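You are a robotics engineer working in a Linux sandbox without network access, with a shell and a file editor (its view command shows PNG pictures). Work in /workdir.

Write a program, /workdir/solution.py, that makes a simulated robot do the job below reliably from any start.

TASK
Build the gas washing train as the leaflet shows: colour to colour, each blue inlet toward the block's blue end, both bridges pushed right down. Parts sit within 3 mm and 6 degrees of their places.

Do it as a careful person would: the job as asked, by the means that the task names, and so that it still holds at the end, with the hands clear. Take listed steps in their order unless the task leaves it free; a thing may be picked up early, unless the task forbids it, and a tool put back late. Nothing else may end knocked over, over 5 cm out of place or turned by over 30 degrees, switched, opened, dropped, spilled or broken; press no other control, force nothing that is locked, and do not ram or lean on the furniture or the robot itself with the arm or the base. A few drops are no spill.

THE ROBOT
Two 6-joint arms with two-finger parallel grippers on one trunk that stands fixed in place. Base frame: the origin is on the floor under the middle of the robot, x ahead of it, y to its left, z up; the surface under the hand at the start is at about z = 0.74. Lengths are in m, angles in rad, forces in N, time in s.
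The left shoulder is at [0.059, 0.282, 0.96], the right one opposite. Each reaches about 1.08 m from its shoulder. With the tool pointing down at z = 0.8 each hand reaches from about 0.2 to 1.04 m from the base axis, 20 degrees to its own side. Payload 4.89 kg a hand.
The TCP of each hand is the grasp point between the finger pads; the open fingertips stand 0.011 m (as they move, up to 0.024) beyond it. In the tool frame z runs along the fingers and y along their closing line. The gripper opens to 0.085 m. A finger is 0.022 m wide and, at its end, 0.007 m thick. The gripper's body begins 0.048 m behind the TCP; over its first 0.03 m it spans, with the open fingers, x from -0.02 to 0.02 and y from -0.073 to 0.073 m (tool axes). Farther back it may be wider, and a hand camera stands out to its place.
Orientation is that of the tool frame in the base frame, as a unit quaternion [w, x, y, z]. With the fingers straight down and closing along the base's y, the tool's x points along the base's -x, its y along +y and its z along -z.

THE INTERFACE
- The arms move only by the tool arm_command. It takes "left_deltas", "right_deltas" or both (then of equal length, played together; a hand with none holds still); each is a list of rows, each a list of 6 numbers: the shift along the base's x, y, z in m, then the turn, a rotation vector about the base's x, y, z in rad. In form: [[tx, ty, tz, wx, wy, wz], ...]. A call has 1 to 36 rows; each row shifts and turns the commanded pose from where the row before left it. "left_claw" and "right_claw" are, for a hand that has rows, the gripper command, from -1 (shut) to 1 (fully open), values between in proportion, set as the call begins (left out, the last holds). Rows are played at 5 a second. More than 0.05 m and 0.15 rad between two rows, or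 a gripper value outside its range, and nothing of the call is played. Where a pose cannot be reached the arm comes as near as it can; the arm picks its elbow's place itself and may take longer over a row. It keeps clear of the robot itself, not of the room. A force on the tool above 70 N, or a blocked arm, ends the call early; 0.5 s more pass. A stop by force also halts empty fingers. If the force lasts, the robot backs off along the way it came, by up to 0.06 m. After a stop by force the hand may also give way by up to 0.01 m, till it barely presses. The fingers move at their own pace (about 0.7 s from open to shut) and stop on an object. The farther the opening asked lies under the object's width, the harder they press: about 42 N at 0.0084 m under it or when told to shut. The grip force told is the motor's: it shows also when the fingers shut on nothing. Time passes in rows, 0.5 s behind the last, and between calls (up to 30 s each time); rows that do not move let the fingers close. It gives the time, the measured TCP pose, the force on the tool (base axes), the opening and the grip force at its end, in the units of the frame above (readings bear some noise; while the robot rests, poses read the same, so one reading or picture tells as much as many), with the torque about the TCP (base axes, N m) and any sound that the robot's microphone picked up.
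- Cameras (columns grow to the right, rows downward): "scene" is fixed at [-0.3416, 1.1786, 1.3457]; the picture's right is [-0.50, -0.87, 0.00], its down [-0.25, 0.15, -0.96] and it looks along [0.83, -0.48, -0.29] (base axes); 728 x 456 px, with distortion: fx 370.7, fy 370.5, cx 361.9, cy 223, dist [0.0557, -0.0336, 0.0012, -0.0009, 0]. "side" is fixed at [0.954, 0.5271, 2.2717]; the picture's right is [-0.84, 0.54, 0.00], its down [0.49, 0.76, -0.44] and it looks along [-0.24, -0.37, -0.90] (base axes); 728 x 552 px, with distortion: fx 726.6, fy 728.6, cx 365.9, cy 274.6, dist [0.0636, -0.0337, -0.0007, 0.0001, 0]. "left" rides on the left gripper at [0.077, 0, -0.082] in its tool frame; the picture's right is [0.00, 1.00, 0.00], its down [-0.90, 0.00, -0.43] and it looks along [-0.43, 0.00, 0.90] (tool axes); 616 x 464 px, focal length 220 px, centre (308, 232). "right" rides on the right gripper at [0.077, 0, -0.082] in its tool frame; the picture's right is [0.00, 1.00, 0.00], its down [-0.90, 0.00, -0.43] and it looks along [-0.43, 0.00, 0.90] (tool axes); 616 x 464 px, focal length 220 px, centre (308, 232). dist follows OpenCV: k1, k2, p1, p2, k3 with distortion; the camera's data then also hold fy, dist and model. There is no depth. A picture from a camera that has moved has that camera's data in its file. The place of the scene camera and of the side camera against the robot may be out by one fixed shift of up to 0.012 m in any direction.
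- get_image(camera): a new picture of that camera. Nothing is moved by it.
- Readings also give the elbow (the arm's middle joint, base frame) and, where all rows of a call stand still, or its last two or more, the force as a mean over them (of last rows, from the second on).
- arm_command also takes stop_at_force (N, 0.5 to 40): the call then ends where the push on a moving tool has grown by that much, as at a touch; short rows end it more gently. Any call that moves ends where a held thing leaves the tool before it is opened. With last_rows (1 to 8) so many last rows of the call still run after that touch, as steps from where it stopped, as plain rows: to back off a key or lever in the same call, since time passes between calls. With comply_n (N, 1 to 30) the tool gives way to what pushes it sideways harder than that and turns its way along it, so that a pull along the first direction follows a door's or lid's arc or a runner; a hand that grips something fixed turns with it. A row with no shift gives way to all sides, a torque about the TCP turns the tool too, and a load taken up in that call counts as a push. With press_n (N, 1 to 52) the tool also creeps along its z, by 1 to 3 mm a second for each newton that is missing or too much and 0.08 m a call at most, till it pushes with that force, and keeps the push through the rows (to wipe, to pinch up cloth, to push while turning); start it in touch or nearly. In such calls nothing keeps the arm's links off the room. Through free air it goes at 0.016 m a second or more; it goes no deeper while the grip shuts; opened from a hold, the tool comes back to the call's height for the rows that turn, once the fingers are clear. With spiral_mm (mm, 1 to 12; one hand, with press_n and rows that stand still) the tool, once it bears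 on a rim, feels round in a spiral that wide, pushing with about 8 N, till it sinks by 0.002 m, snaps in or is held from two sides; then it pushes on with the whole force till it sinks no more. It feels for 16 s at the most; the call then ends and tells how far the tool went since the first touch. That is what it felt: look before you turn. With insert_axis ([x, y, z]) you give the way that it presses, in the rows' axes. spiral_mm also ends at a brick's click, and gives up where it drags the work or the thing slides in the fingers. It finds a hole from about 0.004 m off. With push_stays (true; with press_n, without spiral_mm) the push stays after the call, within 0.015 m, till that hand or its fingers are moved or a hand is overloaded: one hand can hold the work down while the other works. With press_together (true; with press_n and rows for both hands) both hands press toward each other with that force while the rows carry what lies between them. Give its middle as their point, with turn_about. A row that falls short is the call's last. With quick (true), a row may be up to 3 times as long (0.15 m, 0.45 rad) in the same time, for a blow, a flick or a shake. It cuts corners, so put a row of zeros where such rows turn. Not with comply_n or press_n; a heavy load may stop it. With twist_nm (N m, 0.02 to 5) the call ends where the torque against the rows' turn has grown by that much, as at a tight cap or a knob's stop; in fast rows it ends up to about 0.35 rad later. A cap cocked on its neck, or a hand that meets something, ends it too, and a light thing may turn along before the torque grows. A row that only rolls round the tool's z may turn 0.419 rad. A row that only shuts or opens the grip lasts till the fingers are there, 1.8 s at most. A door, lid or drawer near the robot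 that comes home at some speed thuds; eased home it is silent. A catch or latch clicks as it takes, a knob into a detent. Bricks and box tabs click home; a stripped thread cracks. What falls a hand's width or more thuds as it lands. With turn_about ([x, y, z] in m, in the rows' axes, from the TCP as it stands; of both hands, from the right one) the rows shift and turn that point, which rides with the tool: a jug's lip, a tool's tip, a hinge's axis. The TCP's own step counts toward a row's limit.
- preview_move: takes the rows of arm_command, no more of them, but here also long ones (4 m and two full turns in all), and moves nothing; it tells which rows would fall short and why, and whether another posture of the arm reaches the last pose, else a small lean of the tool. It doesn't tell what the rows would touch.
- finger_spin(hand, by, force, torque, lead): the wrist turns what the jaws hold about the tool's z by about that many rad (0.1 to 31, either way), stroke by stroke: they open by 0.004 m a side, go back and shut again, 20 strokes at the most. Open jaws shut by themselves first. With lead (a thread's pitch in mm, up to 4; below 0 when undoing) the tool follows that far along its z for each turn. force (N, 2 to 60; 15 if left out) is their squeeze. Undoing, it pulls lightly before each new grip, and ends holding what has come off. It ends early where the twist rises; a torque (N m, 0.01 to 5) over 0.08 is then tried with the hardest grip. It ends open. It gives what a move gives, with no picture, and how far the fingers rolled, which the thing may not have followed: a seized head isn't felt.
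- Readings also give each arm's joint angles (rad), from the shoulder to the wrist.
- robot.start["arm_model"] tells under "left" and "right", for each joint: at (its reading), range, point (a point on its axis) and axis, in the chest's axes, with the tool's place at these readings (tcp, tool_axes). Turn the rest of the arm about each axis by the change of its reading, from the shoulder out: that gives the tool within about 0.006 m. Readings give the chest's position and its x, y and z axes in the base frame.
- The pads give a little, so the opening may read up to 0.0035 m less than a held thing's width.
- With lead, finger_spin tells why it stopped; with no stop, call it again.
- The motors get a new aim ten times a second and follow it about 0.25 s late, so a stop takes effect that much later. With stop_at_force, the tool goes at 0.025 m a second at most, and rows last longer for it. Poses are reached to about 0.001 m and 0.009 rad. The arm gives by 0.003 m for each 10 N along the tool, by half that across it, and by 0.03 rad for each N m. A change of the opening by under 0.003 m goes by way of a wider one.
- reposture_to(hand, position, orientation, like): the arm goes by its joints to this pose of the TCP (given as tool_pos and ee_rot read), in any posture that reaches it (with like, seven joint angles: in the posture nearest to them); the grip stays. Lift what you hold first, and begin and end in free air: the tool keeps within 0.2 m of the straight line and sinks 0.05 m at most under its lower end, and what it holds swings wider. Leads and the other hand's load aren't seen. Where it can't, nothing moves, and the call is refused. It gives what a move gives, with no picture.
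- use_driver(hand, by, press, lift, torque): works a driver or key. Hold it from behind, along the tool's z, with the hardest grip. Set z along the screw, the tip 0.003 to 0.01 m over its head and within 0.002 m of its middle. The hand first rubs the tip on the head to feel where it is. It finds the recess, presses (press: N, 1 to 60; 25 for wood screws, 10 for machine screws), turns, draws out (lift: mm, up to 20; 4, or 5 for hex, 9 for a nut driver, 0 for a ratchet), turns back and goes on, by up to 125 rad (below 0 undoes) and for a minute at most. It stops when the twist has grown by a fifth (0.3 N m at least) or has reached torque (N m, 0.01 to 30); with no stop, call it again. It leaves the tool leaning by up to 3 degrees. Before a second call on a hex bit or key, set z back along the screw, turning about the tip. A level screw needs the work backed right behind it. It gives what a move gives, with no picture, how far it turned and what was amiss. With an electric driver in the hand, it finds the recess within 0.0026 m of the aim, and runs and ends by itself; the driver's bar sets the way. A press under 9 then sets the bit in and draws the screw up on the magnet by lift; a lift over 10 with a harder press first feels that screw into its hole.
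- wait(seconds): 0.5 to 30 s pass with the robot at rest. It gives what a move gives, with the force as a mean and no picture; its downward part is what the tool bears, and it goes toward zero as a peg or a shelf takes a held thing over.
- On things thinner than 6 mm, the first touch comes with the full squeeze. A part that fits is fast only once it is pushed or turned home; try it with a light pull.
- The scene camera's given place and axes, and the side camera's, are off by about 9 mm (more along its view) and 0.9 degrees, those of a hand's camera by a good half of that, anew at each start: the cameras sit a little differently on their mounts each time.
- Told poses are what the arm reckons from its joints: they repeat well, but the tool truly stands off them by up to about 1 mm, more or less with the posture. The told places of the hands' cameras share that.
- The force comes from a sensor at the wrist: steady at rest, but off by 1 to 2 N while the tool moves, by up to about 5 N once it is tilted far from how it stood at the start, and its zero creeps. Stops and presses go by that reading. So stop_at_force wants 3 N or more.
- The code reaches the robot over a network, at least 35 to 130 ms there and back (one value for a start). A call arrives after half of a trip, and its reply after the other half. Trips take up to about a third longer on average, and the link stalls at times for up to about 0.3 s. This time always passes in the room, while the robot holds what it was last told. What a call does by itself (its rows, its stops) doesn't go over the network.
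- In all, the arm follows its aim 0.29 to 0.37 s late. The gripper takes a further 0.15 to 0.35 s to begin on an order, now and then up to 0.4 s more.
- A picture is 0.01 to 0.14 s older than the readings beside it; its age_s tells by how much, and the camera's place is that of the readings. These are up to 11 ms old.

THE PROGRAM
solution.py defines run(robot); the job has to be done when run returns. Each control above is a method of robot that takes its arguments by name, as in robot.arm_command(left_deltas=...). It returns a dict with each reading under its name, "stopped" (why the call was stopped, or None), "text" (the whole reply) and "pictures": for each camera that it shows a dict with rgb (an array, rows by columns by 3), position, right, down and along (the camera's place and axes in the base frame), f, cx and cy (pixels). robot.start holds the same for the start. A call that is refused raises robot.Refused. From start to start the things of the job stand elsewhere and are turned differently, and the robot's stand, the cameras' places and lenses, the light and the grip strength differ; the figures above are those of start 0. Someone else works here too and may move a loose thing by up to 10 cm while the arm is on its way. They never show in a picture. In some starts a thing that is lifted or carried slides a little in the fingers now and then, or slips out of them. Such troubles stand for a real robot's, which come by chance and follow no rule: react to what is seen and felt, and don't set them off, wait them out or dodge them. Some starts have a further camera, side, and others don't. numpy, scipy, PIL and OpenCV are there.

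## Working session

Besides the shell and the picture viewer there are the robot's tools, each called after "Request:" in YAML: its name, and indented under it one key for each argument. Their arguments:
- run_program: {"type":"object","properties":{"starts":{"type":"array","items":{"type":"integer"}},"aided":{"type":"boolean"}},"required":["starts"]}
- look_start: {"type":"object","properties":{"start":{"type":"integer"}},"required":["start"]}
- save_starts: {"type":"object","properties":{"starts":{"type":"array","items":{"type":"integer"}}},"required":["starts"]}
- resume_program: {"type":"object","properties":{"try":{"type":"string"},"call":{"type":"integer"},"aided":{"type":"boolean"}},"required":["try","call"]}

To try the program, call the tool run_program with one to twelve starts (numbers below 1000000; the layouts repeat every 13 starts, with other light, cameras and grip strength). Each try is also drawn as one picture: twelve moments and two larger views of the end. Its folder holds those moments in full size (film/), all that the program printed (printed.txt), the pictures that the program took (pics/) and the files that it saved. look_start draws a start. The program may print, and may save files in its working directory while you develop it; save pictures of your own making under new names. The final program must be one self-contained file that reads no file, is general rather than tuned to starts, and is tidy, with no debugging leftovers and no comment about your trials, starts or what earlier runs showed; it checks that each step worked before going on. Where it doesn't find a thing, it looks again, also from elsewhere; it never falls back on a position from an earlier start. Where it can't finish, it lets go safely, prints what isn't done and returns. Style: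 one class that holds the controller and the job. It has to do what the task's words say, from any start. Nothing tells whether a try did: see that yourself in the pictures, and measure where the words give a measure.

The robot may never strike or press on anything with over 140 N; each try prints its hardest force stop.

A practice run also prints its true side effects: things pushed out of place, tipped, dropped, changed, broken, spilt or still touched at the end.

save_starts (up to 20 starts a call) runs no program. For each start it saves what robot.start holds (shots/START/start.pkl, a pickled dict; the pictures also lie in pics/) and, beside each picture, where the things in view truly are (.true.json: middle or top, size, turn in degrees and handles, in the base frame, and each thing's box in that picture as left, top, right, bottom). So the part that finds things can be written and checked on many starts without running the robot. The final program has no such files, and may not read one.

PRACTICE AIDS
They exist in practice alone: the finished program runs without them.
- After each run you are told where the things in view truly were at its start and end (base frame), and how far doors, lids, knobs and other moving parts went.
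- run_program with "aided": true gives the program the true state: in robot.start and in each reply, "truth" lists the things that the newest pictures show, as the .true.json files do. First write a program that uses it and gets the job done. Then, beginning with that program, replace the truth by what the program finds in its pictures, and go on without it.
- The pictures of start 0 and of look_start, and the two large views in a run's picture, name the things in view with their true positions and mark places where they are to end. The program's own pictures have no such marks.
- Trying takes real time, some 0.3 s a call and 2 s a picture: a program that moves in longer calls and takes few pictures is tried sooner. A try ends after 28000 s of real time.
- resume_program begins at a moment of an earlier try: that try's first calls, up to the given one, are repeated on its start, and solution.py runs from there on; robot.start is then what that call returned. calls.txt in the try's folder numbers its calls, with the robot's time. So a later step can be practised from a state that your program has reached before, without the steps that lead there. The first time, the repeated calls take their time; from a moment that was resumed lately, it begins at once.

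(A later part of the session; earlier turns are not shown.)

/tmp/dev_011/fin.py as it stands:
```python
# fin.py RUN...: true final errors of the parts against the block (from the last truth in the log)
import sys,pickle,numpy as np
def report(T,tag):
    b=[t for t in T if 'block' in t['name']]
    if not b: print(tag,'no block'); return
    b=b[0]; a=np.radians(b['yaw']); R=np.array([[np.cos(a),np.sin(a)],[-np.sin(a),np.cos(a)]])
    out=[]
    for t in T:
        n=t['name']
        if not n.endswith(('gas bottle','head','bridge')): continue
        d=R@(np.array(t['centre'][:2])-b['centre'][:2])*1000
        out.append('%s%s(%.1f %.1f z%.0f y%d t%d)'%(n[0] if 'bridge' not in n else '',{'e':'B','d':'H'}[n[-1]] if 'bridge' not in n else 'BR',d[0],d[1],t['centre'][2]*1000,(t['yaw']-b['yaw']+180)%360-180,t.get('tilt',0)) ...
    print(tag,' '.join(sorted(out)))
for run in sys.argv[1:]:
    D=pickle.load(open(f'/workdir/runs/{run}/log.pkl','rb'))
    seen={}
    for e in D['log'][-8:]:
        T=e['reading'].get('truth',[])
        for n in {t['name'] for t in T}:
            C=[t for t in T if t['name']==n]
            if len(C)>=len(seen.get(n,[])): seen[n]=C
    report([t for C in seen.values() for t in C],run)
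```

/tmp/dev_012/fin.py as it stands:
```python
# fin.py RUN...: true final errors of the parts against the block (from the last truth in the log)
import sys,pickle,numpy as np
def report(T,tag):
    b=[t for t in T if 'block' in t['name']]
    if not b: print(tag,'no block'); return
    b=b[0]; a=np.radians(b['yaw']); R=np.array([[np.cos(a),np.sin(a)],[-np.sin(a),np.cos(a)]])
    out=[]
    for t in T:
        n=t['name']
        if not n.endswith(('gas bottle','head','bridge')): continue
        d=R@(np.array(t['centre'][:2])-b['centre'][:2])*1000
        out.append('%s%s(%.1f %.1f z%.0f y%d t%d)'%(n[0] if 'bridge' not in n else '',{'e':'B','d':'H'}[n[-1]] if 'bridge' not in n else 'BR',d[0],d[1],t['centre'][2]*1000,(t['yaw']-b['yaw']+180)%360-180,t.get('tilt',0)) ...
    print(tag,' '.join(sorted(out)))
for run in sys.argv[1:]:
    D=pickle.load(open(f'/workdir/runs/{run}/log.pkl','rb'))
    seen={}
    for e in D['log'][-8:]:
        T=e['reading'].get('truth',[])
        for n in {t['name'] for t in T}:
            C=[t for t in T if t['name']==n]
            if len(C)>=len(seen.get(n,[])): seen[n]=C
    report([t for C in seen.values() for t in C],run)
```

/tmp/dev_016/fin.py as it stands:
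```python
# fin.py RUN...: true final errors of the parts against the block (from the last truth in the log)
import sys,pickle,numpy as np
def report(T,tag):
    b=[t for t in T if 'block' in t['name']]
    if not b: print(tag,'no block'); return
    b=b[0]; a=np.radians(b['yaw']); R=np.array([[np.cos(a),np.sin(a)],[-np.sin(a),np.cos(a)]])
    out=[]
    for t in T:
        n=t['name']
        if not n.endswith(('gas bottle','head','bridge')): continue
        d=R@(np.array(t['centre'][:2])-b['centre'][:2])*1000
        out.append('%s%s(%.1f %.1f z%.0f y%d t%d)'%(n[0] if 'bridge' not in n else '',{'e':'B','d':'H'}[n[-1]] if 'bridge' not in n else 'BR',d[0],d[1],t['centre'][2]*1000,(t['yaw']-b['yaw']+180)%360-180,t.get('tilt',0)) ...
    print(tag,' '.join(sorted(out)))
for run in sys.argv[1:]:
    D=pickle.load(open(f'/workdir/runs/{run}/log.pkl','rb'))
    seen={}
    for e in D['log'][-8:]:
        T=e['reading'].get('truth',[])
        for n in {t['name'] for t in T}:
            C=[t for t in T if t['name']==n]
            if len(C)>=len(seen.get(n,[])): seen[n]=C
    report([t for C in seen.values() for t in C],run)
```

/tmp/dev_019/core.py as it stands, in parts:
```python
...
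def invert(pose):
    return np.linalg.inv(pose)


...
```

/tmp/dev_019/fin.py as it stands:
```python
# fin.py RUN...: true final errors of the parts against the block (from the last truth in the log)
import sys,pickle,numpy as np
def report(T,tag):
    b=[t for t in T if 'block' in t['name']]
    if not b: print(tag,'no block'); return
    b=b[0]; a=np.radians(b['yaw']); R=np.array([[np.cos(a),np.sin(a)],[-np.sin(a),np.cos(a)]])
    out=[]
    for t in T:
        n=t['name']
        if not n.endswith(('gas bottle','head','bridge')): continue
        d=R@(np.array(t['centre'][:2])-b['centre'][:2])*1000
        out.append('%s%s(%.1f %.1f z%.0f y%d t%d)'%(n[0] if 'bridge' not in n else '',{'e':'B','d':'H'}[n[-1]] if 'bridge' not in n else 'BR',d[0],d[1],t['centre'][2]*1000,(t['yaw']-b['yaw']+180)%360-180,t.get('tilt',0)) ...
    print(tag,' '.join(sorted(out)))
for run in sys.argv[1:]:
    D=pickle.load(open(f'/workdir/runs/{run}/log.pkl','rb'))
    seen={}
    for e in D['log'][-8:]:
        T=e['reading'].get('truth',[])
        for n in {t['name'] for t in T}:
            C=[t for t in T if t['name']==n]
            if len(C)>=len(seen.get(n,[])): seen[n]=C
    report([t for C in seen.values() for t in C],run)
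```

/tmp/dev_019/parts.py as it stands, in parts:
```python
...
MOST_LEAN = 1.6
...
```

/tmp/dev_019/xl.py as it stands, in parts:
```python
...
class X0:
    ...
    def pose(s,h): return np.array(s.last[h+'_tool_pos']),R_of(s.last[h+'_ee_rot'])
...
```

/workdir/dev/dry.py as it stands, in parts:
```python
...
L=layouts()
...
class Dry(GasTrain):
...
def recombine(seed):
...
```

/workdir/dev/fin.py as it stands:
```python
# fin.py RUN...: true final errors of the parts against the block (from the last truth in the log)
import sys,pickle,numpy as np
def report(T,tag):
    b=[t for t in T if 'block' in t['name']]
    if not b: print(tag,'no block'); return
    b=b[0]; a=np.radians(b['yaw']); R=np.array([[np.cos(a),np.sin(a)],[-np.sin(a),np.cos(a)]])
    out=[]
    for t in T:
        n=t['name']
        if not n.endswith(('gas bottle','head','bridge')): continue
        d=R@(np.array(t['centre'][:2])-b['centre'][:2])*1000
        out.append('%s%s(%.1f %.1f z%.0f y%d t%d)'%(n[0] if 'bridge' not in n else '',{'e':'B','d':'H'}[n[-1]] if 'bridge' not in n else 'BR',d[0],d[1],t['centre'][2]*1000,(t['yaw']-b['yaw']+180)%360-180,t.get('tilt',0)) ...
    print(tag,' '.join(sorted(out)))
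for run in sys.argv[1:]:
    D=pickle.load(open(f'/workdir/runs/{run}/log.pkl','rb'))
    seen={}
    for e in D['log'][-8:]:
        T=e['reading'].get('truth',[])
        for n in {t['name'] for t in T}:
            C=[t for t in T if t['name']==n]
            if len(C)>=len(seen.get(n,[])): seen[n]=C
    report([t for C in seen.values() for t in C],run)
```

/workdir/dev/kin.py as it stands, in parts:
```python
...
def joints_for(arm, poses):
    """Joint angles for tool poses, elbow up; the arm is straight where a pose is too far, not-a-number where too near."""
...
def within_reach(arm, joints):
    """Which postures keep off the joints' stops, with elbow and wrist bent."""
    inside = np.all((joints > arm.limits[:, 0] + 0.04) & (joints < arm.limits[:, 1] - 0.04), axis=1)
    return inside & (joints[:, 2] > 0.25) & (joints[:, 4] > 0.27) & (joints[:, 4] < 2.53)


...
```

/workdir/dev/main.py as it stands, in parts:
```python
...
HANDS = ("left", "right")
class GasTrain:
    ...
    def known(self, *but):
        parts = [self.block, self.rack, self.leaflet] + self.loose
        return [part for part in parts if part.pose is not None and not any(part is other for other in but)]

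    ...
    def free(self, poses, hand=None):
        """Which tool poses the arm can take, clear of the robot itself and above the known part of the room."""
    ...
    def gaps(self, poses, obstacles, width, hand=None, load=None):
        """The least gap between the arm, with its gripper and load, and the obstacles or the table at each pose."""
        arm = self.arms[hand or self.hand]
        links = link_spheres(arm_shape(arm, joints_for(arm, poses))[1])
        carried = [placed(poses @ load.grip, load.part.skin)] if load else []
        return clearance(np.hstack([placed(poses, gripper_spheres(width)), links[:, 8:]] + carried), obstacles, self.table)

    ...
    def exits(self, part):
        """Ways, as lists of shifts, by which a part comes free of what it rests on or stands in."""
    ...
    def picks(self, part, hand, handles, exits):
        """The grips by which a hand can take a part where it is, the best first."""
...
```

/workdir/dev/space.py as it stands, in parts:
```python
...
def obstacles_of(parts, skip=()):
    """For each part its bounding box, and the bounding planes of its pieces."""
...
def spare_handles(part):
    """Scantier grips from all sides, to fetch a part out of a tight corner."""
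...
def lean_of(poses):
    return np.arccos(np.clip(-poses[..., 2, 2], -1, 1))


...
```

```bash
cd /workdir; python3 dev/fin.py $(cd runs; ls -d 024_*) 2>&1 | cut -c1-220; sed -n 192,215p runs/024_start256/notes.txt | cut -c1-200; sed -n 255,260p runs/024_start256/calls.txt | cut -c1-400; cat dev/t46.py | head -30
```

```text
024_start248 BR(-35.6 0.7 z915 y1 t0) BR(40.0 0.1 z915 y0 t0) gB(78.6 0.4 z801 y151 t0) gH(78.6 0.4 z837 y1 t0) rB(-73.6 -0.4 z801 y-51 t0) rH(-75.0 -0.2 z857 y0 t0) yB(1.4 -0.2 z801 y113 t0) yH(1.4 -0.2 z837 y0 t0)
024_start250 BR(-36.2 -0.4 z915 y179 t0) BR(39.3 -1.5 z915 y-180 t0) gB(77.8 -1.2 z801 y120 t0) gH(76.9 -1.7 z837 y0 t0) rB(-75.2 0.3 z801 y28 t0) rH(-75.2 0.3 z857 y0 t0) yB(1.8 -1.4 z801 y-134 t0) yH(0.4 -0.9 z837 y-1 
024_start252 BR(-36.1 -1.1 z915 y-179 t0) BR(41.0 -0.1 z915 y1 t0) gB(79.0 -1.1 z801 y166 t0) gH(78.1 -1.1 z837 y-2 t0) rB(-75.1 -0.1 z801 y113 t0) rH(-75.2 -1.1 z857 y-2 t0) yB(1.9 -1.1 z801 y5 t0) yH(2.0 -0.1 z837 y0 t
024_start256 BR(-36.0 2.0 z915 y0 t0) BR(40.0 1.0 z915 y0 t0) gB(78.0 1.0 z801 y-79 t0) gH(77.0 1.0 z837 y0 t0) rB(-74.0 1.0 z801 y-63 t0) rH(-74.0 2.0 z857 y0 t0) yB(2.0 1.0 z801 y-43 t0) yH(1.0 1.0 z837 y0 t0)
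[274 p105 t655] found <bridge [886.  -21.2 748.2] yaw 48.3 tilt 16.7 sup 0.90/211>
[274 p105 t655] bundled [-0.1  3.1 -0.5 -0.5 -1.6 -6.7] [0.98, 0.98, 0.92, 0.92, 0.85, 0.82, 0.82, 0.86, 0.87, 0.9]
[278 p107 t672] measure <bridge [885.3 -20.4 748.5] yaw 48.4 tilt 17.6 sup 0.99/102>
[278 p107 t672] PLAN <bridge [885.3 -20.4 748.5] yaw 48.4 tilt 17.6 sup 0.00/0> right 3.142 3.3 lean 0.4972 0.8005
[281 p108 t677] hover <bridge [885.2 -20.1 748.5] yaw 48.4 tilt 17.6 sup 0.84/69> [-0.1  0.3  0.  -0.1 -0.  -0.1]
[283 p108 t683]   move 1 None [0.8853, -0.0161, 0.8023] F [0.0, -0.8, 2.1] w 0.0088  
[285 p109 t685] gauge <bridge [884.9 -19.9 781.9] yaw 47.9 tilt 17.3 sup 0.83/86> 0.83 0.89 [ -1.    0.4   1.4  16.9  14.9 -14.5]
[285 p109 t685] DELIVER 3.142 [ 647.5 -161.6  892.8] lean 0.7976
[287 p110 t692] gauge <bridge [ 646.6 -163.4  913.7] yaw 89.7 tilt 1.6 sup 0.74/89> 0.60 0.74 [-1.3 -2.3  0.5 -0.4 31.9 -3.8]
[287 p110 t692]    block <block [ 646.1 -123.7  740. ] yaw -90.5 tilt 0.0 sup 0.94/109>
[287 p110 t692]    host <yellow head [ 646.8 -123.4  854.2] yaw -90.4 tilt 0.4 sup 0.85/40> [ 0.1  0.   0.  -0.   0.   0. ]
[287 p110 t692]    host <green head [ 646.5 -199.5  854.4] yaw -90.5 tilt 0.4 sup 0.70/194> [ 0.2  0.  -0.  -0.  -0.  -0.2]
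[287 p110 t692]    error [  0.    2.3  -0.9  -2.3 -27.3  10. ]
[289 p111 t694] gauge <bridge [ 646.8 -161.4  913.4] yaw 89.7 tilt 0.2 sup 0.75/88> 0.75 0.75 [  0.1  -0.5  -0.6 -32.4  -5.    0.1]
[289 p111 t694]    block <block [ 646.2 -123.6  740. ] yaw -90.5 tilt 0.0 sup 0.96/104>
[289 p111 t694]    host <yellow head [ 646.9 -123.3  854.2] yaw -90.4 tilt 0.4 sup 0.90/42> [ 0.1  0.  -0.  -0.   0.   0. ]
[289 p111 t694]    host <green head [ 646.7 -199.4  854.4] yaw -90.4 tilt 0.4 sup 0.74/196> [ 0.1 -0.   0.   0.   0.   1.1]
[289 p111 t694]    error [-0.1  0.4 -0.6  0.2 -3.2 10. ]
[291 p111 t698]   move 21 5 [0.6485, -0.171, 0.9564] F [1.2, -1.1, 2.2] w 0.0088 stopped in row 11 F 
[292 p111 t702]   move 22 15 [0.6492, -0.1716, 0.9455] F [1.2, -1.8, 3.2] w 0.0088 stopped in row 19 F 
[293 p112 t702] gauge <bridge [ 647.6 -161.3  893.1] yaw 89.7 tilt 0.3 sup 0.73/90> 0.73 0.75 [ 0.1 -0.8  0.2  5.  -0.3  0.5]
[293 p112 t702]    left 11.42 0.515 0.2728
[299 p114 t716]    block <block [ 646.7 -123.7  740. ] yaw -90.4 tilt 0.0 sup 0.98/356>
[299 p114 t716] measure <bridge [ 647.5 -161.1  892.5] yaw 89.5 tilt 0.0 sup 0.96/151>
255 617.1 s arm_command
256 617.2 s get_image
257 621.6 s arm_command
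258 625.1 s arm_command
259 629.3 s arm_command
260 629.4 s get_image
import sys; sys.path.insert(0,'dev')
from dry import *
def plot(j,name,tools=()):
    im=np.full((700,700,3),255,'u1'); c=j.block.pose[:2,3]*.5+j.rack.pose[:2,3]*.5
    px=lambda p:np.round(350+(np.atleast_2d(p)[:,:2]-c)[:,::-1]*-800).astype('i4')
    for s in j.sides:
        a=-s[:2]*s[2]; d=np.array([-s[1],s[0]]); cv2.line(im,tuple(px(a-2*d)[0].tolist()),tuple(px(a+2*d)[0].tolist()),(200,100,0),1)
    col={'red':(0,0,255),'yellow':(0,190,220),'green':(0,160,0),'blue':(255,0,0)}
    for p in j.known():
        for b in p.solids: cv2.polylines(im,[cv2.convexHull(px(apply(p.pose,b.points)))],True,col.get(b.tone,col.get(p.colour,(90,90,90))) ,2 if b.tone in col else 1)
    for h in HANDS: cv2.circle(im,tuple(px(j.shoulder(h))[0].tolist()),40,(0,0,0),1)
    for T,h in tools:
        sk=arm_shape(j.arms[h],joints_for(j.arms[h],T))[1]; cv2.polylines(im,[px(np.vstack([sk,T[:3,3]]))],False,(255,0,255),2)
        for q in px(placed(T[None],gripper_spheres(.03))[0]): cv2.circle(im,tuple(q.tolist()),1,(255,0,255),-1)
    cv2.putText(im,name,(5,20),0,.7,(0,0,0),2); return im
if __name__=='__main__':
    from du import sheet
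    ims=[]; main.PATIENCE=0
    Dry.let_go=Dry.park0=lambda s:None
    Dry.work=lambda s:s.build()
    for n in [a for a in sys.argv[1:] if a!='-v']:
        name,_,seed=n.partition(':'); j=rehearse(name,int(seed or 0),'-v' in sys.argv); ims.append(plot(j,n,[(j.tool(),j.hand)]))
        print('  tool',j.tool()[:3,3]*1000,'lean %.2f'%lean_of(j.tool()),np.round(joints_for(j.arms[j.hand],j.tool()),2).tolist(),'free',j.free(j.tool()[None]))
    sheet('v/a.png',ims,2)
```

```bash
cd /workdir; cat dev/space.py dev/kin.py
```

```text
from search import *

OPEN, EMPTY = 0.0852, 0.0015


def beads(start, end, count, radius, xs=(0,)):
    """Spheres along a line in the tool's y-z plane, in millimetres."""
    return [(x, y, z, radius) for y, z in np.linspace(start, end, count) for x in xs]


GRIPPER_BODY = np.array(beads((0, -120), (0, -210), 5, 41) + beads((-6, -99), (6, -99), 2, 23, (82,))
                        + beads((0, -110), (0, -110), 1, 17, (52,)) + beads((-6, -102), (6, -102), 2, 21, (-37,))) * MM
PALM = np.array(beads((-13, -61), (13, -61), 3, 11, (-9, 9)) + beads((-27, -84), (27, -84), 4, 16, (-8, 8))) * MM
FINGER_SPAN = np.array(beads((-46, 0), (46, 0), 2, 22) + beads((-55, -45), (55, -45), 3, 28)) * MM


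def finger_spheres(width):
    """One finger's linkage and its mirror image: x, y, z and radius in the tool frame."""
    half, tip = width / 2 / MM, finger_reach(width) / MM
    knuckle = np.array([55, -63]) + np.array([7, -24]) * width / OPEN
    joint, heel = (half + 7.5, tip - 44.5), (half + 25.5, tip - 51)
    finger = (beads((half, tip), (half + 7.5, tip), 2, 0, np.linspace(-11, 11, 5))
              + beads((half + 3.75, tip - 3.75), (half + 3.75, tip - 33.75), 7, 3.75, np.linspace(-7.3, 7.3, 4))
              + beads((half + 7, tip - 13), (half + 7, tip - 38), 4, 6.5, (-1.5, 1.5))
              + beads((13.2, -77.5), joint, 7, 6.5, (-13, -4.5, 4.5, 13))
              + beads(knuckle, heel, 5, 6.5, (-7, 7)) + beads(joint, heel, 3, 6.5, (-7, 7))
              + beads((30, -84), knuckle, 4, 7, (-6.5, 6.5)))
    finger = np.array(finger) * MM
    return np.vstack([finger, finger * (1, -1, 1, 1)])


@functools.lru_cache(64)
def gripper_spheres(width):
    return np.vstack([finger_spheres(width), PALM, GRIPPER_BODY])


def placed(poses, spheres):
    """Spheres given in a moving frame, at each of its poses."""
    centres = spheres[:, :3] @ np.swapaxes(poses[:, :3, :3], 1, 2) + poses[:, None, :3, 3]
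    return np.dstack([centres, np.broadcast_to(spheres[:, 3], centres.shape[:2])])


def link_spheres(skeleton):
    """Spheres of shoulder and upper arm (8), forearm (8) and wrist (4)."""
    links = ((0, 1, 8, 0.062), (2, 3, 8, 0.052), (4, 5, 4, 0.05))
    centres = np.concatenate([np.linspace(skeleton[:, a], skeleton[:, b], count, axis=1)
                              for a, b, count, _ in links], axis=1)
    radii = np.concatenate([[radius] * count for _, _, count, radius in links])
    return np.dstack([centres, np.broadcast_to(radii, centres.shape[:2])])


def gaps_between(first, second):
    distances = np.linalg.norm(first[:, :, None, :3] - second[:, None, :, :3], axis=3)
    return (distances - first[:, :, None, 3] - second[:, None, :, 3]).min((1, 2))


def obstacles_of(parts, skip=()):
    """For each part its bounding box, and the bounding planes of its pieces."""
    obstacles = []
    for part in parts:
        bodies = [body for body in part.solids if not any(body is other for other in skip)]
        corners = apply(part.pose, np.vstack([body.points for body in bodies]))
        obstacles.append(Record(low=corners.min(0)[:, None], high=corners.max(0)[:, None],
                                pieces=[(body.bounds @ invert(part.pose)).astype(np.float32) for body in bodies]))
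    return obstacles


def piece_gaps(spheres, obstacles, far=0.03):
    """For each piece of the obstacles and each set of spheres, the least gap between them, up to far."""
    columns = np.ascontiguousarray(spheres.reshape(-1, 4).T, np.float32)
    lows, highs = columns[:3] - (columns[3] + far), columns[:3] + (columns[3] + far)
    rows = [np.full(len(spheres), far)]
    for obstacle in obstacles:
        near = np.flatnonzero(np.all((lows < obstacle.high) & (highs > obstacle.low), axis=0))
        sets, starts = np.unique(near // spheres.shape[1], return_index=True)
        chosen = columns[:, near]
        for planes in obstacle.pieces:
            rows.append(rows[0].copy())
            if len(near):
                gaps = (planes[:, :3] @ chosen[:3] + planes[:, 3:]).max(0) - chosen[3]
                rows[-1][sets] = np.minimum(np.minimum.reduceat(gaps, starts), far)
    return np.array(rows)


def clearance(spheres, obstacles, floor=-np.inf, far=0.03):
    """For each set of spheres, the least gap to the obstacles and the floor, up to far."""
    return np.minimum(piece_gaps(spheres, obstacles, far).min(0), (spheres[..., 2] - spheres[..., 3]).min(1) - floor)


def beyond(points, sides):
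    """How far points lie outside each of these lines in the plan."""
    return points[..., :2] @ sides[:, :2].T + sides[:, 2]


def step_between(start, end):
    """Shift and rotation vector, in base axes, from one pose to another."""
    rotation = end[..., :3, :3] @ np.swapaxes(start[..., :3, :3], -1, -2)
    return np.concatenate([end[..., :3, 3] - start[..., :3, 3], Rotation.from_matrix(rotation).as_rotvec()], -1)


def straight(start, end, stride):
    step = step_between(start, end)
    count = int(np.ceil(max(np.linalg.norm(step[:3]) / stride, np.linalg.norm(step[3:]) / (3 * stride), 1)))
    return np.array([frame(turn(step[3:] * share) @ start[:3, :3], start[:3, 3] + step[:3] * share)
                     for share in np.linspace(0, 1, count + 1)])


def sweep(arm, start, end, stride):
    """Tool poses along a straight line in joint space."""
    poses = arm_shape(arm, np.linspace(start, end, 9))[0]
    steps = step_between(poses[:-1], poses[1:])
    longest = max(np.linalg.norm(steps[:, :3], axis=1).max(), np.linalg.norm(steps[:, 3:], axis=1).max() / 3.2)
    return arm_shape(arm, np.linspace(start, end, int(8 * longest / stride) + 2))[0]


def tool_down(yaw, pitch=0.0):
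    return turn(Z * yaw) @ np.diag([-1.0, 1.0, -1.0]) @ turn(Y * pitch)


def share_seen(part, poses, width):
    """For each gripping pose, how much of the part's coloured pieces the hand's camera sees beside the fingers."""
    fingers = placed(invert(CAMERA_MOUNT)[None], finger_spheres(width))[0]
    sizes = np.cos((fingers[:, 3] + 3 * MM) / np.linalg.norm(fingers[:, :3], axis=1))
    spots, weights = np.vstack([body.points[::9] for body in part.solids if body.tone]), 1
    if part.kind == "bottle":
        spots = ring(24) * 0.0208 + part.anchor
        weights = 3.5 * (np.sum(unit((poses @ CAMERA_MOUNT)[:, None, :3, 3] - spots) * ring(24), axis=2) > 0.25)
    sights = unit(placed(invert(poses @ CAMERA_MOUNT), np.pad(spots, ((0, 0), (0, 1))))[..., :3])
    clear = [(sight @ unit(fingers[:, :3]).T < sizes).all(1) & (sight[:, 2] > 0.7) for sight in sights]
    return np.mean(np.reshape(clear, (-1, len(spots))) * weights, axis=1)


def handle(part, held, width, azimuths, options, fits=True, axes=np.eye(3)):
    """Ways to grip a round piece of a part, as tool poses in the part's frame.

    An option is a tilt from the piece's axis, the place (x, z) of the grip, how far the fingertips
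    reach past it, how far the pads stand aside, and a cost. Grips that foul the part are left out."""
    poses, frames, costs = [], [], []
    for (tilt, x, z, depth, aside, cost), azimuth, side in itertools.product(options, azimuths, (0, np.pi)):
        grip = frame(axes @ turn(Z * np.radians(azimuth)), (x * MM, 0, z * MM))
        reach = (aside * MM, 0, depth * MM - finger_reach(width))
        poses.append(grip @ frame(turn(Y * np.radians(tilt + 180))) @ upright(reach, side))
        frames.append(grip)
        costs.append(cost + (part.kind == "bridge") * 0.6 * lean_of(poses[-1]))
    poses = np.array(poses)
    rest = obstacles_of([moved(part, np.eye(4))], [part.solids[index] for index in held])
    gaps = clearance(placed(poses, gripper_spheres(width)), rest)
    for back in (0, 0.015, 0.03, 0.05):
        gaps = np.minimum(gaps, clearance(placed(poses @ shift(-Z * back), gripper_spheres(width + 8 * MM)), rest))
    keep = gaps > 1.2 * MM
    seen = share_seen(part, poses[keep], width)
    costs = np.array(costs)[keep] + 0.5 * ramp(gaps[keep], 4 * MM, 0) + ramp(seen, 0.5, 0)
    if part.kind == "bottle":
        sights = unit((poses[keep] @ shift(-Z * BACK_OFF) @ CAMERA_MOUNT)[:, :3, 3] - part.anchor)
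        costs += 0.8 * ramp(np.hypot(*sights[:, :2].T), 0.42, 0.3)
    return Record(width=width, poses=poses[keep], frames=np.array(frames)[keep], costs=costs, fits=fits & (seen > 0.25))


def handles_of(part):
    """A part's grips; those without .fits only serve to stand it up or to move it aside."""
    around = np.arange(0, 360, 10)
    if part.kind == "bottle":
        options = [(tilt, 0, z, 9, 0, cost) for tilt in (0, 12, 24, 36, 48, 60, 90) for z, cost in ((60, 0), (66, 0.1))]
        return [handle(part, (0,), 0.0416, around[::2], options)]
    if part.kind == "head":
        options = [(0, 0, 8, 5.5, 0, 0), (12, 0, 9.5, 5, 0, 0.1)]
        options += [(tilt, 0, 9, 5.5, 0, 0.1) for tilt in (24, 35, 45)] + [(55, 0, 10, 5.5, 0, 0.1)]
        options += [(tilt, 0, 11.5, 6, 0, 0.1) for tilt in (65, 75, 90)]
        options += [(tilt, 0, 8, 6, 0, 0.4) for tilt in (55, 65, 75, 90, 105, 120)]
        around, cap = np.arange(0, 360, 15), handle(part, (0,), 0.0336, around, options)
        outlet = [(tilt, NIPPLE_X, 43, 6, 0, 1.2) for tilt in (0, 25, 45, 65, 90, 115)]
        inlet = [(tilt, -NIPPLE_X, z, 6, 0, 1.3) for tilt, z in ((0, 44), (25, 46), (45, 48), (65, 48), (90, 48))]
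        plug = [(tilt, 0, -14, 5, 0, 0.6) for tilt in (90, 110, 130, 150)]
        tube = [(tilt, 0, z, depth, 0, 2.3 - z / 80 - depth / 6) for tilt in (45, 65, 90, 115, 135)
                for z in range(-35, 5 - DIP_TUBE[part.colour], -16) for depth in (4.5, 7)]
        return [cap, handle(part, (2, 9), 0.0077, around, outlet), handle(part, (3,), 0.0077, around, inlet),
                handle(part, (1,), 0.0243, around, plug, False), handle(part, (5,), 0.0064, around, tube, False)]
    bow = [(90 + lean, 0, 41, 7, 0, abs(lean) / 40) for lean in (0, 12, -12, 24, -24, 45, -45)]
    sleeves = [[(tilt, x, 12, 5, 0, 0.8) for tilt in (15, 30, 45, 60, 75, 90)] for x in (-SLEEVE_X, SLEEVE_X)]
    both = [(tilt, 0, 11, 4.5, 0, 0.6) for tilt in (0, 15, 30, 45, 60, 75, 90)]
    both += [(tilt, 0, 11.5, 0, aside, 0.7) for tilt in (45, 60) for aside in (-3, 3)]
    return [handle(part, (4,), 0.009, np.arange(-60, 61, 10), bow, axes=turn(Y * -np.pi / 2)),
            handle(part, (0, 1), 0.0571, (90, 270), both),
            *(handle(part, (index,), 0.0152, np.arange(0, 360, 15), sleeve) for index, sleeve in enumerate(sleeves))]


def spare_handles(part):
    """Scantier grips from all sides, to fetch a part out of a tight corner."""
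    pieces = {"bottle": [(0, 0.0416, 0, z) for z in (12, 38, 64)],
              "head": [(0, 0.0336, 0, 8), (2, 0.0077, NIPPLE_X, 44), (3, 0.0077, -NIPPLE_X, 46)],
              "bridge": [(0, 0.0152, -SLEEVE_X, 10), (1, 0.0152, SLEEVE_X, 10)]}
    reaches = ((6, 0, 2.5), (3, 0, 3), (4, -7, 3), (4, 7, 3))
    return [handle(part, (index,), width, np.arange(0, 360, 15),
                   [(tilt, x, z, *reach) for tilt in np.arange(7.5, 180, 15) for reach in reaches], False)
            for index, width, x, z in pieces[part.kind]]


def tightness(gaps):
    """The cost of passing things at these gaps."""
    return np.where(gaps > 1 * MM, 2 * ramp(gaps, 9 * MM, 0) ** 2, np.inf)


def lean_of(poses):
    return np.arccos(np.clip(-poses[..., 2, 2], -1, 1))


def resting_turns(part):
    """The orientations, apart from yaw, in which a part is left on the table: a head lies, a lying bridge may."""
    axis, rotation = part.pose[:3, 2], part.pose[:3, :3]
    if part.kind == "head":
        level = unit(axis * (1, 1, 0)) + Z * (0.0 if part.colour == "red" else 0.14)
        return [Rotation.align_vectors([unit(level)], [axis])[0].as_matrix() @ rotation]
    return [np.eye(3)] + [turn(X * 1.71 * np.sign(rotation[2, 1]))] * int(part.kind == "bridge" and axis[2] < 0.5)


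def span(first, second, rise):
    """The upright pose above the middle between two points, its x along their line."""
    return upright((first + second) / 2 + Z * rise, np.arctan2(*(second - first)[1::-1]))


def near_pose(pose, seat):
    """Whether a part has found its way into a place, though it may not sit right yet."""
    if pose is None or seat is None:
        return False
    offset = invert(seat) @ pose
    return np.hypot(*offset[:2, 3]) < 5 * MM and abs(offset[2, 3]) < 14 * MM and tilt_of(offset) < 0.2
from core import *


def arm_of(model, chest):
    """Link lengths of an arm, and the mirror that makes a right arm of it."""
    points, axes = np.array(model["point"]) + chest, np.array(model["axis"])
    across = axes[1]

    def planar(a, b):
        return np.linalg.norm(np.cross(b - a, across))

    tcp = np.array(model["tcp"]) + chest
    tool_z = np.array(model["tool_axes"])[:, 2]
    wrist_link = np.linalg.norm(np.cross(points[6] - points[5], tool_z))
    hand = (tcp - points[5]) @ tool_z
    mirror = np.array([1.0, axes[0][2], 1.0])
    return Record(base=points[0] * mirror, mirror=mirror, offset=abs((points[5] - points[0]) @ across),
                  upper=planar(points[1], points[3]), fore=planar(points[3], points[4]),
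                  wrist=wrist_link, hand=hand, limits=np.delete(np.array(model["range"]), 2, 0))


def joints_for(arm, poses):
    """Joint angles for tool poses, elbow up; the arm is straight where a pose is too far, not-a-number where too near."""
    tool_x, tool_z = poses[..., :3, 0] * arm.mirror, poses[..., :3, 2] * arm.mirror
    wrist = poses[..., :3, 3] * arm.mirror - arm.hand * tool_z - arm.base
    with np.errstate(invalid="ignore"):
        pan = np.arctan2(wrist[..., 1], wrist[..., 0]) - np.arcsin(arm.offset / np.hypot(wrist[..., 0], wrist[..., 1]))
        out = np.stack([np.cos(pan), np.sin(pan), 0 * pan], -1)
        across = np.cross(Z, out)
        link = unit(np.cross(tool_z, across))
        reach = np.sum((wrist - arm.wrist * link) * out, -1)
        rise = (wrist - arm.wrist * link)[..., 2]
        stretch = (reach ** 2 + rise ** 2 - arm.upper ** 2 - arm.fore ** 2) / (2 * arm.upper * arm.fore)
        elbow = np.arccos(np.minimum(stretch, 1))
        lift = np.arctan2(reach, rise) - np.arctan2(arm.fore * np.sin(elbow), arm.upper + arm.fore * np.cos(elbow))
        pitch = np.arctan2(-link[..., 2], np.sum(link * out, -1))
        swing = np.arccos(np.sum(tool_z * across, -1))
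        roll = np.arctan2(np.sum(tool_x * np.cross(link, tool_z), -1), -np.sum(tool_x * link, -1))
    return np.stack([pan, lift, elbow, lift + elbow - pitch, swing, roll], -1)


def within_reach(arm, joints):
    """Which postures keep off the joints' stops, with elbow and wrist bent."""
    inside = np.all((joints > arm.limits[:, 0] + 0.04) & (joints < arm.limits[:, 1] - 0.04), axis=1)
    return inside & (joints[:, 2] > 0.25) & (joints[:, 4] > 0.27) & (joints[:, 4] < 2.53)


def arm_shape(arm, joints):
    """Tool poses, and the places of shoulder, elbow (two sides), forearm end, wrist corner and wrist."""
    pan, lift, elbow, bend, swing, roll = np.moveaxis(joints[..., None], -2, 0)
    out = np.concatenate([np.cos(pan), np.sin(pan), 0 * pan], -1)
    across = np.cross(Z, out)
    pitch = lift + elbow - bend
    link = np.cos(pitch) * out - np.sin(pitch) * Z
    knee = arm.base + arm.upper * (np.sin(lift) * out + np.cos(lift) * Z)
    end = knee + arm.fore * (np.sin(lift + elbow) * out + np.cos(lift + elbow) * Z)
    side = arm.offset * across
    wrist = end + side + arm.wrist * link
    tool_z = np.cos(swing) * across + np.sin(swing) * np.cross(across, link)
    tool_x = -np.cos(roll) * link + np.sin(roll) * np.cross(link, tool_z)
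    tool_x, tool_z, tcp = (vector * arm.mirror for vector in (tool_x, tool_z, wrist + arm.hand * tool_z))
    poses = np.zeros(joints.shape[:-1] + (4, 4))
    poses[..., :3, :] = np.stack([tool_x, np.cross(tool_z, tool_x), tool_z, tcp], -1)
    poses[..., 3, 3] = 1
    return poses, np.stack([arm.base + side, knee + side, knee, end, end + side, wrist], -2) * arm.mirror


def finger_reach(width):
    """How far the fingertips stand beyond the TCP at an opening."""
    return np.sqrt(0.0575 ** 2 - (width / 2 - 0.0057) ** 2) - 0.033
```

```bash
cd /workdir; cat dev/parts.py | head -20; python3 dev/t46.py 402 2>&1 | cut -c1-250
```

```text
from kin import *

COLOURS = ("red", "yellow", "green")
TONES = COLOURS + ("blue", "white")
TABLE = 0.74
SURVEY_HEIGHT = 0.32
TRAVEL_HEIGHT, CARRY_HEIGHT = 0.12, 0.02
BACK_OFF = 0.075
PATIENCE = 14
MOST_LEAN = 1.6
CAMERA_MOUNT = frame(turn(Y * -0.445) @ turn(Z * np.pi / 2), (0.077, 0, -0.082))
BRIDGE_SEAT = 38.5
STEP_SCALE = np.array([1, 1, 1, 0.2, 0.2, 0.2])
PITCH, BLOCK_TOP, SOCKET_FLOOR = 76, 34, 9
BOTTLE_TOP, NIPPLE_X, NIPPLE_TOP, SLEEVE_X = 105.7, 17, 52, 21
DIP_TUBE = {"red": 45, "yellow": 85, "green": 85}
ANY_POSE = np.full(6, FREE)
TOLERANCE = np.array([2.8 * MM, 2.8 * MM, 0.09, 0.09])
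STANDING = np.array([FREE, FREE, 0.3 * MM, 0, 0, FREE])

402 s0 stand 9 FAIL red head 39s rbo:r0.5 ybo:r0.5 gbo:r0.5 bbr~r0.8 bbr~r2.0 yhe~r5.6 ['the red head cannot be gripped']
  tool [ 622.5937 -357.1978  793.2668] lean 1.22 [0.14, 1.03, 1.11, 1.02, 2.24, -0.22] free [ True]
```

View /workdir/v/a.png

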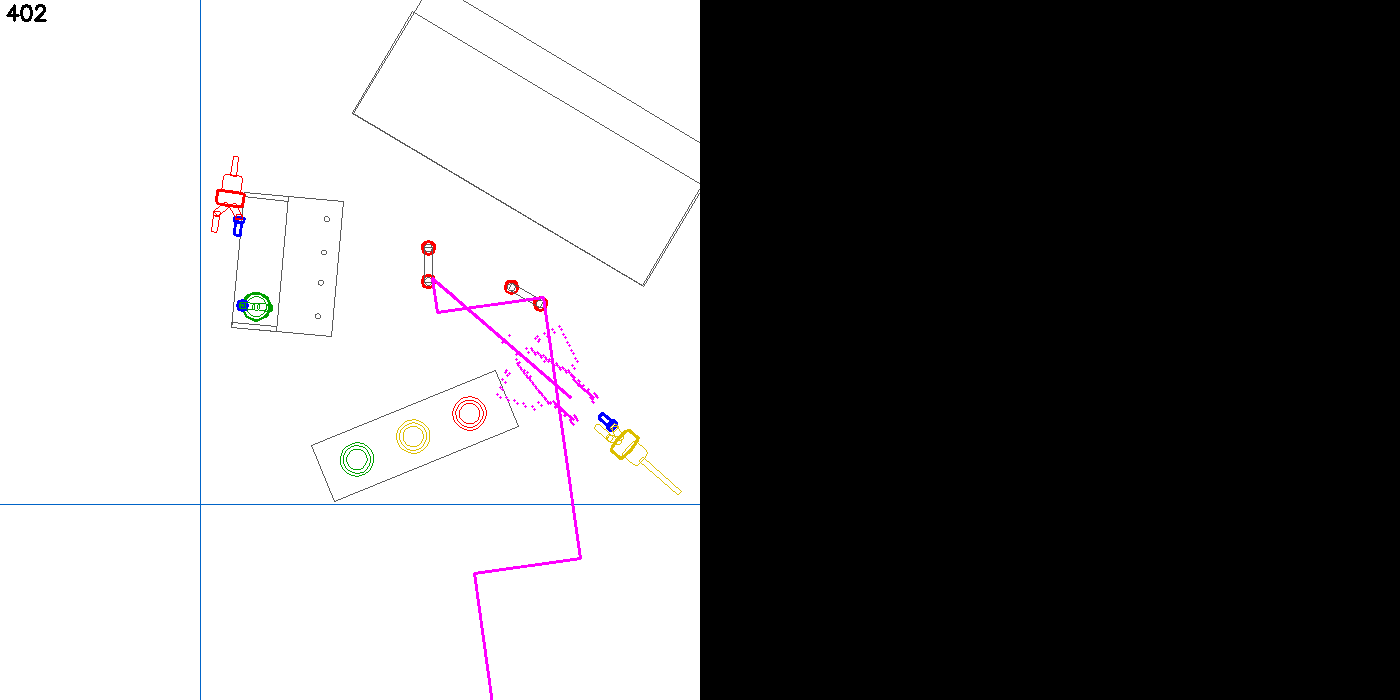

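```bash
cd /workdir; cat > dev/t50.py <<'E'
import sys; sys.path.insert(0,'dev')
from dry import *
l,poses=recombine(402)
j=Dry(l,poses,0,False); j.calibrated|={'left','right'}
j.table_points+=[p.pose[:3,3] for p in j.known()]
p=j.heads[0]
print(p.pose[:3,3]*1000, (invert(j.rack.pose)@p.pose)[:3,3]*1000, (invert(L[9]['poses'][1])@L[9]['poses'][6])[:3,3]*1000, L[9]['poses'][6][:3,3]*1000)
ex=j.exits(p); print([(round(e.cost,2),e.shifts[-1]*1000) for e in ex])
obs=obstacles_of(j.known(p))
for hand in HANDS:
  j.hand=hand
  for h in p.handles+main.spare_handles(p):
    P=p.pose@h.poses; a=lean_of(P)<MOST_LEAN; J=joints_for(j.arms[hand],P); r=a&within_reach(j.arms[hand],J); f=a&j.free(P,hand)
    g=np.full(len(P),-1.); g[r]=j.gaps(P[r],obs,h.width+.008,hand)
    print(hand,h.width,len(P),'lean',a.sum(),'reach',r.sum(),'free',f.sum(),'gap',(r&(g>.001)).sum(),'both',(f&(g>.001)).sum(), len(j.picks(p,hand,[h],ex)))
E
python3 dev/t50.py
```

```text
[878.5  66.9 756.4] [-78.7  83.   16.9] [-78.7  83.   16.9] [873.5  89.8 756.7]
[(np.float64(0.3), array([-35.2,   4.9,  35.1])), (np.float64(0.9), array([17.7, 17.7, 20.9])), (np.float64(0.9), array([ 0. , 25. , 20.9])), (np.float64(0.9), array([-17.7,  17.7,  20.9]))]
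left 0.0336 740 lean 398 reach 204 free 157 gap 0 both 0 0
left 0.0077 208 lean 122 reach 98 free 87 gap 0 both 0 0
left 0.0077 130 lean 96 reach 82 free 76 gap 4 both 0 0
left 0.0243 192 lean 102 reach 9 free 2 gap 0 both 0 0
left 0.0064 240 lean 126 reach 16 free 2 gap 10 both 2 0
left 0.0336 1812 lean 978 reach 262 free 202 gap 0 both 0 0
left 0.0077 986 lean 458 reach 361 free 312 gap 0 both 0 0
left 0.0077 744 lean 412 reach 308 free 282 gap 10 both 2 0
right 0.0336 740 lean 398 reach 197 free 197 gap 0 both 0 0
right 0.0077 208 lean 122 reach 83 free 74 gap 0 both 0 0
right 0.0077 130 lean 96 reach 74 free 65 gap 0 both 0 0
right 0.0243 192 lean 102 reach 8 free 8 gap 0 both 0 0
right 0.0064 240 lean 126 reach 16 free 16 gap 0 both 0 0
right 0.0336 1812 lean 978 reach 307 free 307 gap 0 both 0 0
right 0.0077 986 lean 458 reach 254 free 237 gap 0 both 0 0
right 0.0077 744 lean 412 reach 288 free 268 gap 0 both 0 0
```

```bash
cd /workdir; for f in core kin parts search space main; do awk -v f=$f 'length>120 && !/self.note/ {print f":"NR":"$0}' dev/$f.py; done; cat dev/ed.py; which black ruff pyflakes flake8 pylint; python3 -c "import pyflakes"
```

```text
kin:23:    """Joint angles for tool poses, elbow up; the arm is straight where a pose is too far, not-a-number where too near."""
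parts:74:    return new_part("bottle", solids, [band_marks(20.8, (53.2, 68.5), f"pale {colour}")], colour, signs=signs, tone=colour,
parts:76:                    entries=(0.033,), play=1.2 * MM, pushed=(5 * MM, 28 * MM), home=14 * MM, limits=(1.6 * MM, 2 * MM, 0.05, 0.05))
search:102:    rows, columns = np.nonzero((np.linalg.norm(slopes, axis=2) > 0.1) & (ndimage.minimum_filter(shares.sum(0), 5) > 0.9))
search:125:            low, high = (np.clip(corner, 0, heights.shape[::-1]).astype(int) for corner in (flat.min(0), flat.max(0) + 2))
search:127:            rays = np.stack([columns - view.centre[0], rows - view.centre[1], 0 * rows + view.focal], -1) @ camera[:3, :3].T
main:126:        return clearance(np.hstack([placed(poses, gripper_spheres(width)), links[:, 8:]] + carried), obstacles, self.table)
main:161:        ways = np.array([[start, level(start, first), level(goal, first, spot), level(goal, last, spot), level(goal, last), goal]
main:172:        harms = (lows[..., 2] - self.table + 0.03) * (1 + 3 * crowded + 3 * exposed) + 10 * ramp(gaps_at(lows), 0.012, 0)
main:187:        carried = np.vstack([FINGER_SPAN, GRIPPER_BODY, *(placed(load.grip[None], load.part.skin[::5]) if load else [])])
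main:231:        poses = self.route(self.tool(), goal, max(self.width(), width or 0), self.held, preferred=preferred, narrow=True)
main:270:            options = np.array([self.viewpoint(target, tool_down(yaw, pitch + extra), 0.3) for extra in (0, 0.15, -0.15, 0.3)])
main:291:        for pitches, distances in (((-0.15, 0.1, 0.35), (0.19, 0.235, 0.29)), ((-0.55, -0.35, -0.15), (0.235, 0.29, 0.35))):
main:293:            poses = np.array([self.viewpoint(target, tool_down(yaw, pitch), distance) for yaw, pitch, distance in options])
main:337:        if tilt_of(guess) < 0.06 and (part.kind == "bottle" or any(near_pose(guess, seat) for seat in self.seats(part))):
main:388:                trial.slack = np.array([FREE, FREE, 0.3 * MM * (trial.kind != "block"), 0, 0, FREE * (trial.kind != "bottle")])
main:494:        """Measures a part from close by, with more pictures and a search if it is not plain to see; checks its neighbours."""
main:602:                                  if index not in best or best[index].cost > grip.costs[index] + way.cost + extra + 1.2], int)
main:625:        base = (np.array([pick.cost for pick in picks])[:, None] + goal_costs + 0.05 * np.nan_to_num(swings, nan=99)).ravel()
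main:638:                yield Record(**{**vars(picks[pick]), "cost": costs[index], "goal": goals[goal], "entry": entry, "turn": None})
main:646:        return bool(self.held) or self.route(self.tool(plan.hand), grip @ shift(-Z * BACK_OFF), plan.opening, hand=plan.hand) is not None
main:663:        spots = np.array(list(itertools.product(*map(np.arange, corners.min(0) - 0.1, corners.max(0) + 0.1, (0.035, 0.035)))))
main:671:        costs = 2 * ramp(gaps, 0.07, 0.025) + 4 * ramp(gaps, 0.025, 0.01) + np.linalg.norm((poses - part.pose)[:, :2, 3], axis=1)
main:792:        firm.solids = [Record(**{**vars(body), "tone": "any"}) if body.tone == "white" else body for body in part.solids]
main:819:            tips = [apply(head.pose, np.array([side * NIPPLE_X, 0, NIPPLE_TOP]) * MM) for head, side in zip(hosts, (1, -1))]
main:830:                trial = moved(host, host.pose, np.multiply((0.2 * MM, 0.2 * MM, 0, 0, 0, 0.005), 1 if host.checked else 4))
main:838:            if error.any() and not self.follow(straight(view.tool, part.pose @ invert(plan.grip), 0.004), stop_at_force=6):
main:893:        plan = (pick.due and self.plan_fitting(part, [pick]) or pick.onward and self.plan_setting_down(part, [pick], True)
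import re
def sub(path,old,new):
    path='/workdir/dev/'+path+'.py'; s=open(path).read(); assert s.count(old)==1,(old,s.count(old)); open(path,'w').write(s.replace(old,new))
def method(name,new,path='/workdir/dev/main.py'):
    s=open(path).read(); m=re.search(r'^    def %s\(.*?(?=^    def |^    # |^\n\ndef )'%name,s,flags=re.M|re.S); assert m,name
    open(path,'w').write(s[:m.start()]+(new.strip('\n')+'\n\n' if new else '')+s[m.end():])which: no black in (/usr/local/sbin:/usr/local/bin:/usr/sbin:/usr/bin:/sbin:/bin)
which: no ruff in (/usr/local/sbin:/usr/local/bin:/usr/sbin:/usr/bin:/sbin:/bin)
which: no pyflakes in (/usr/local/sbin:/usr/local/bin:/usr/sbin:/usr/bin:/sbin:/bin)
which: no flake8 in (/usr/local/sbin:/usr/local/bin:/usr/sbin:/usr/bin:/sbin:/bin)
which: no pylint in (/usr/local/sbin:/usr/local/bin:/usr/sbin:/usr/bin:/sbin:/bin)
Traceback (most recent call last):
  File "<string>", line 1, in <module>
    import pyflakes
ModuleNotFoundError: No module named 'pyflakes'
```

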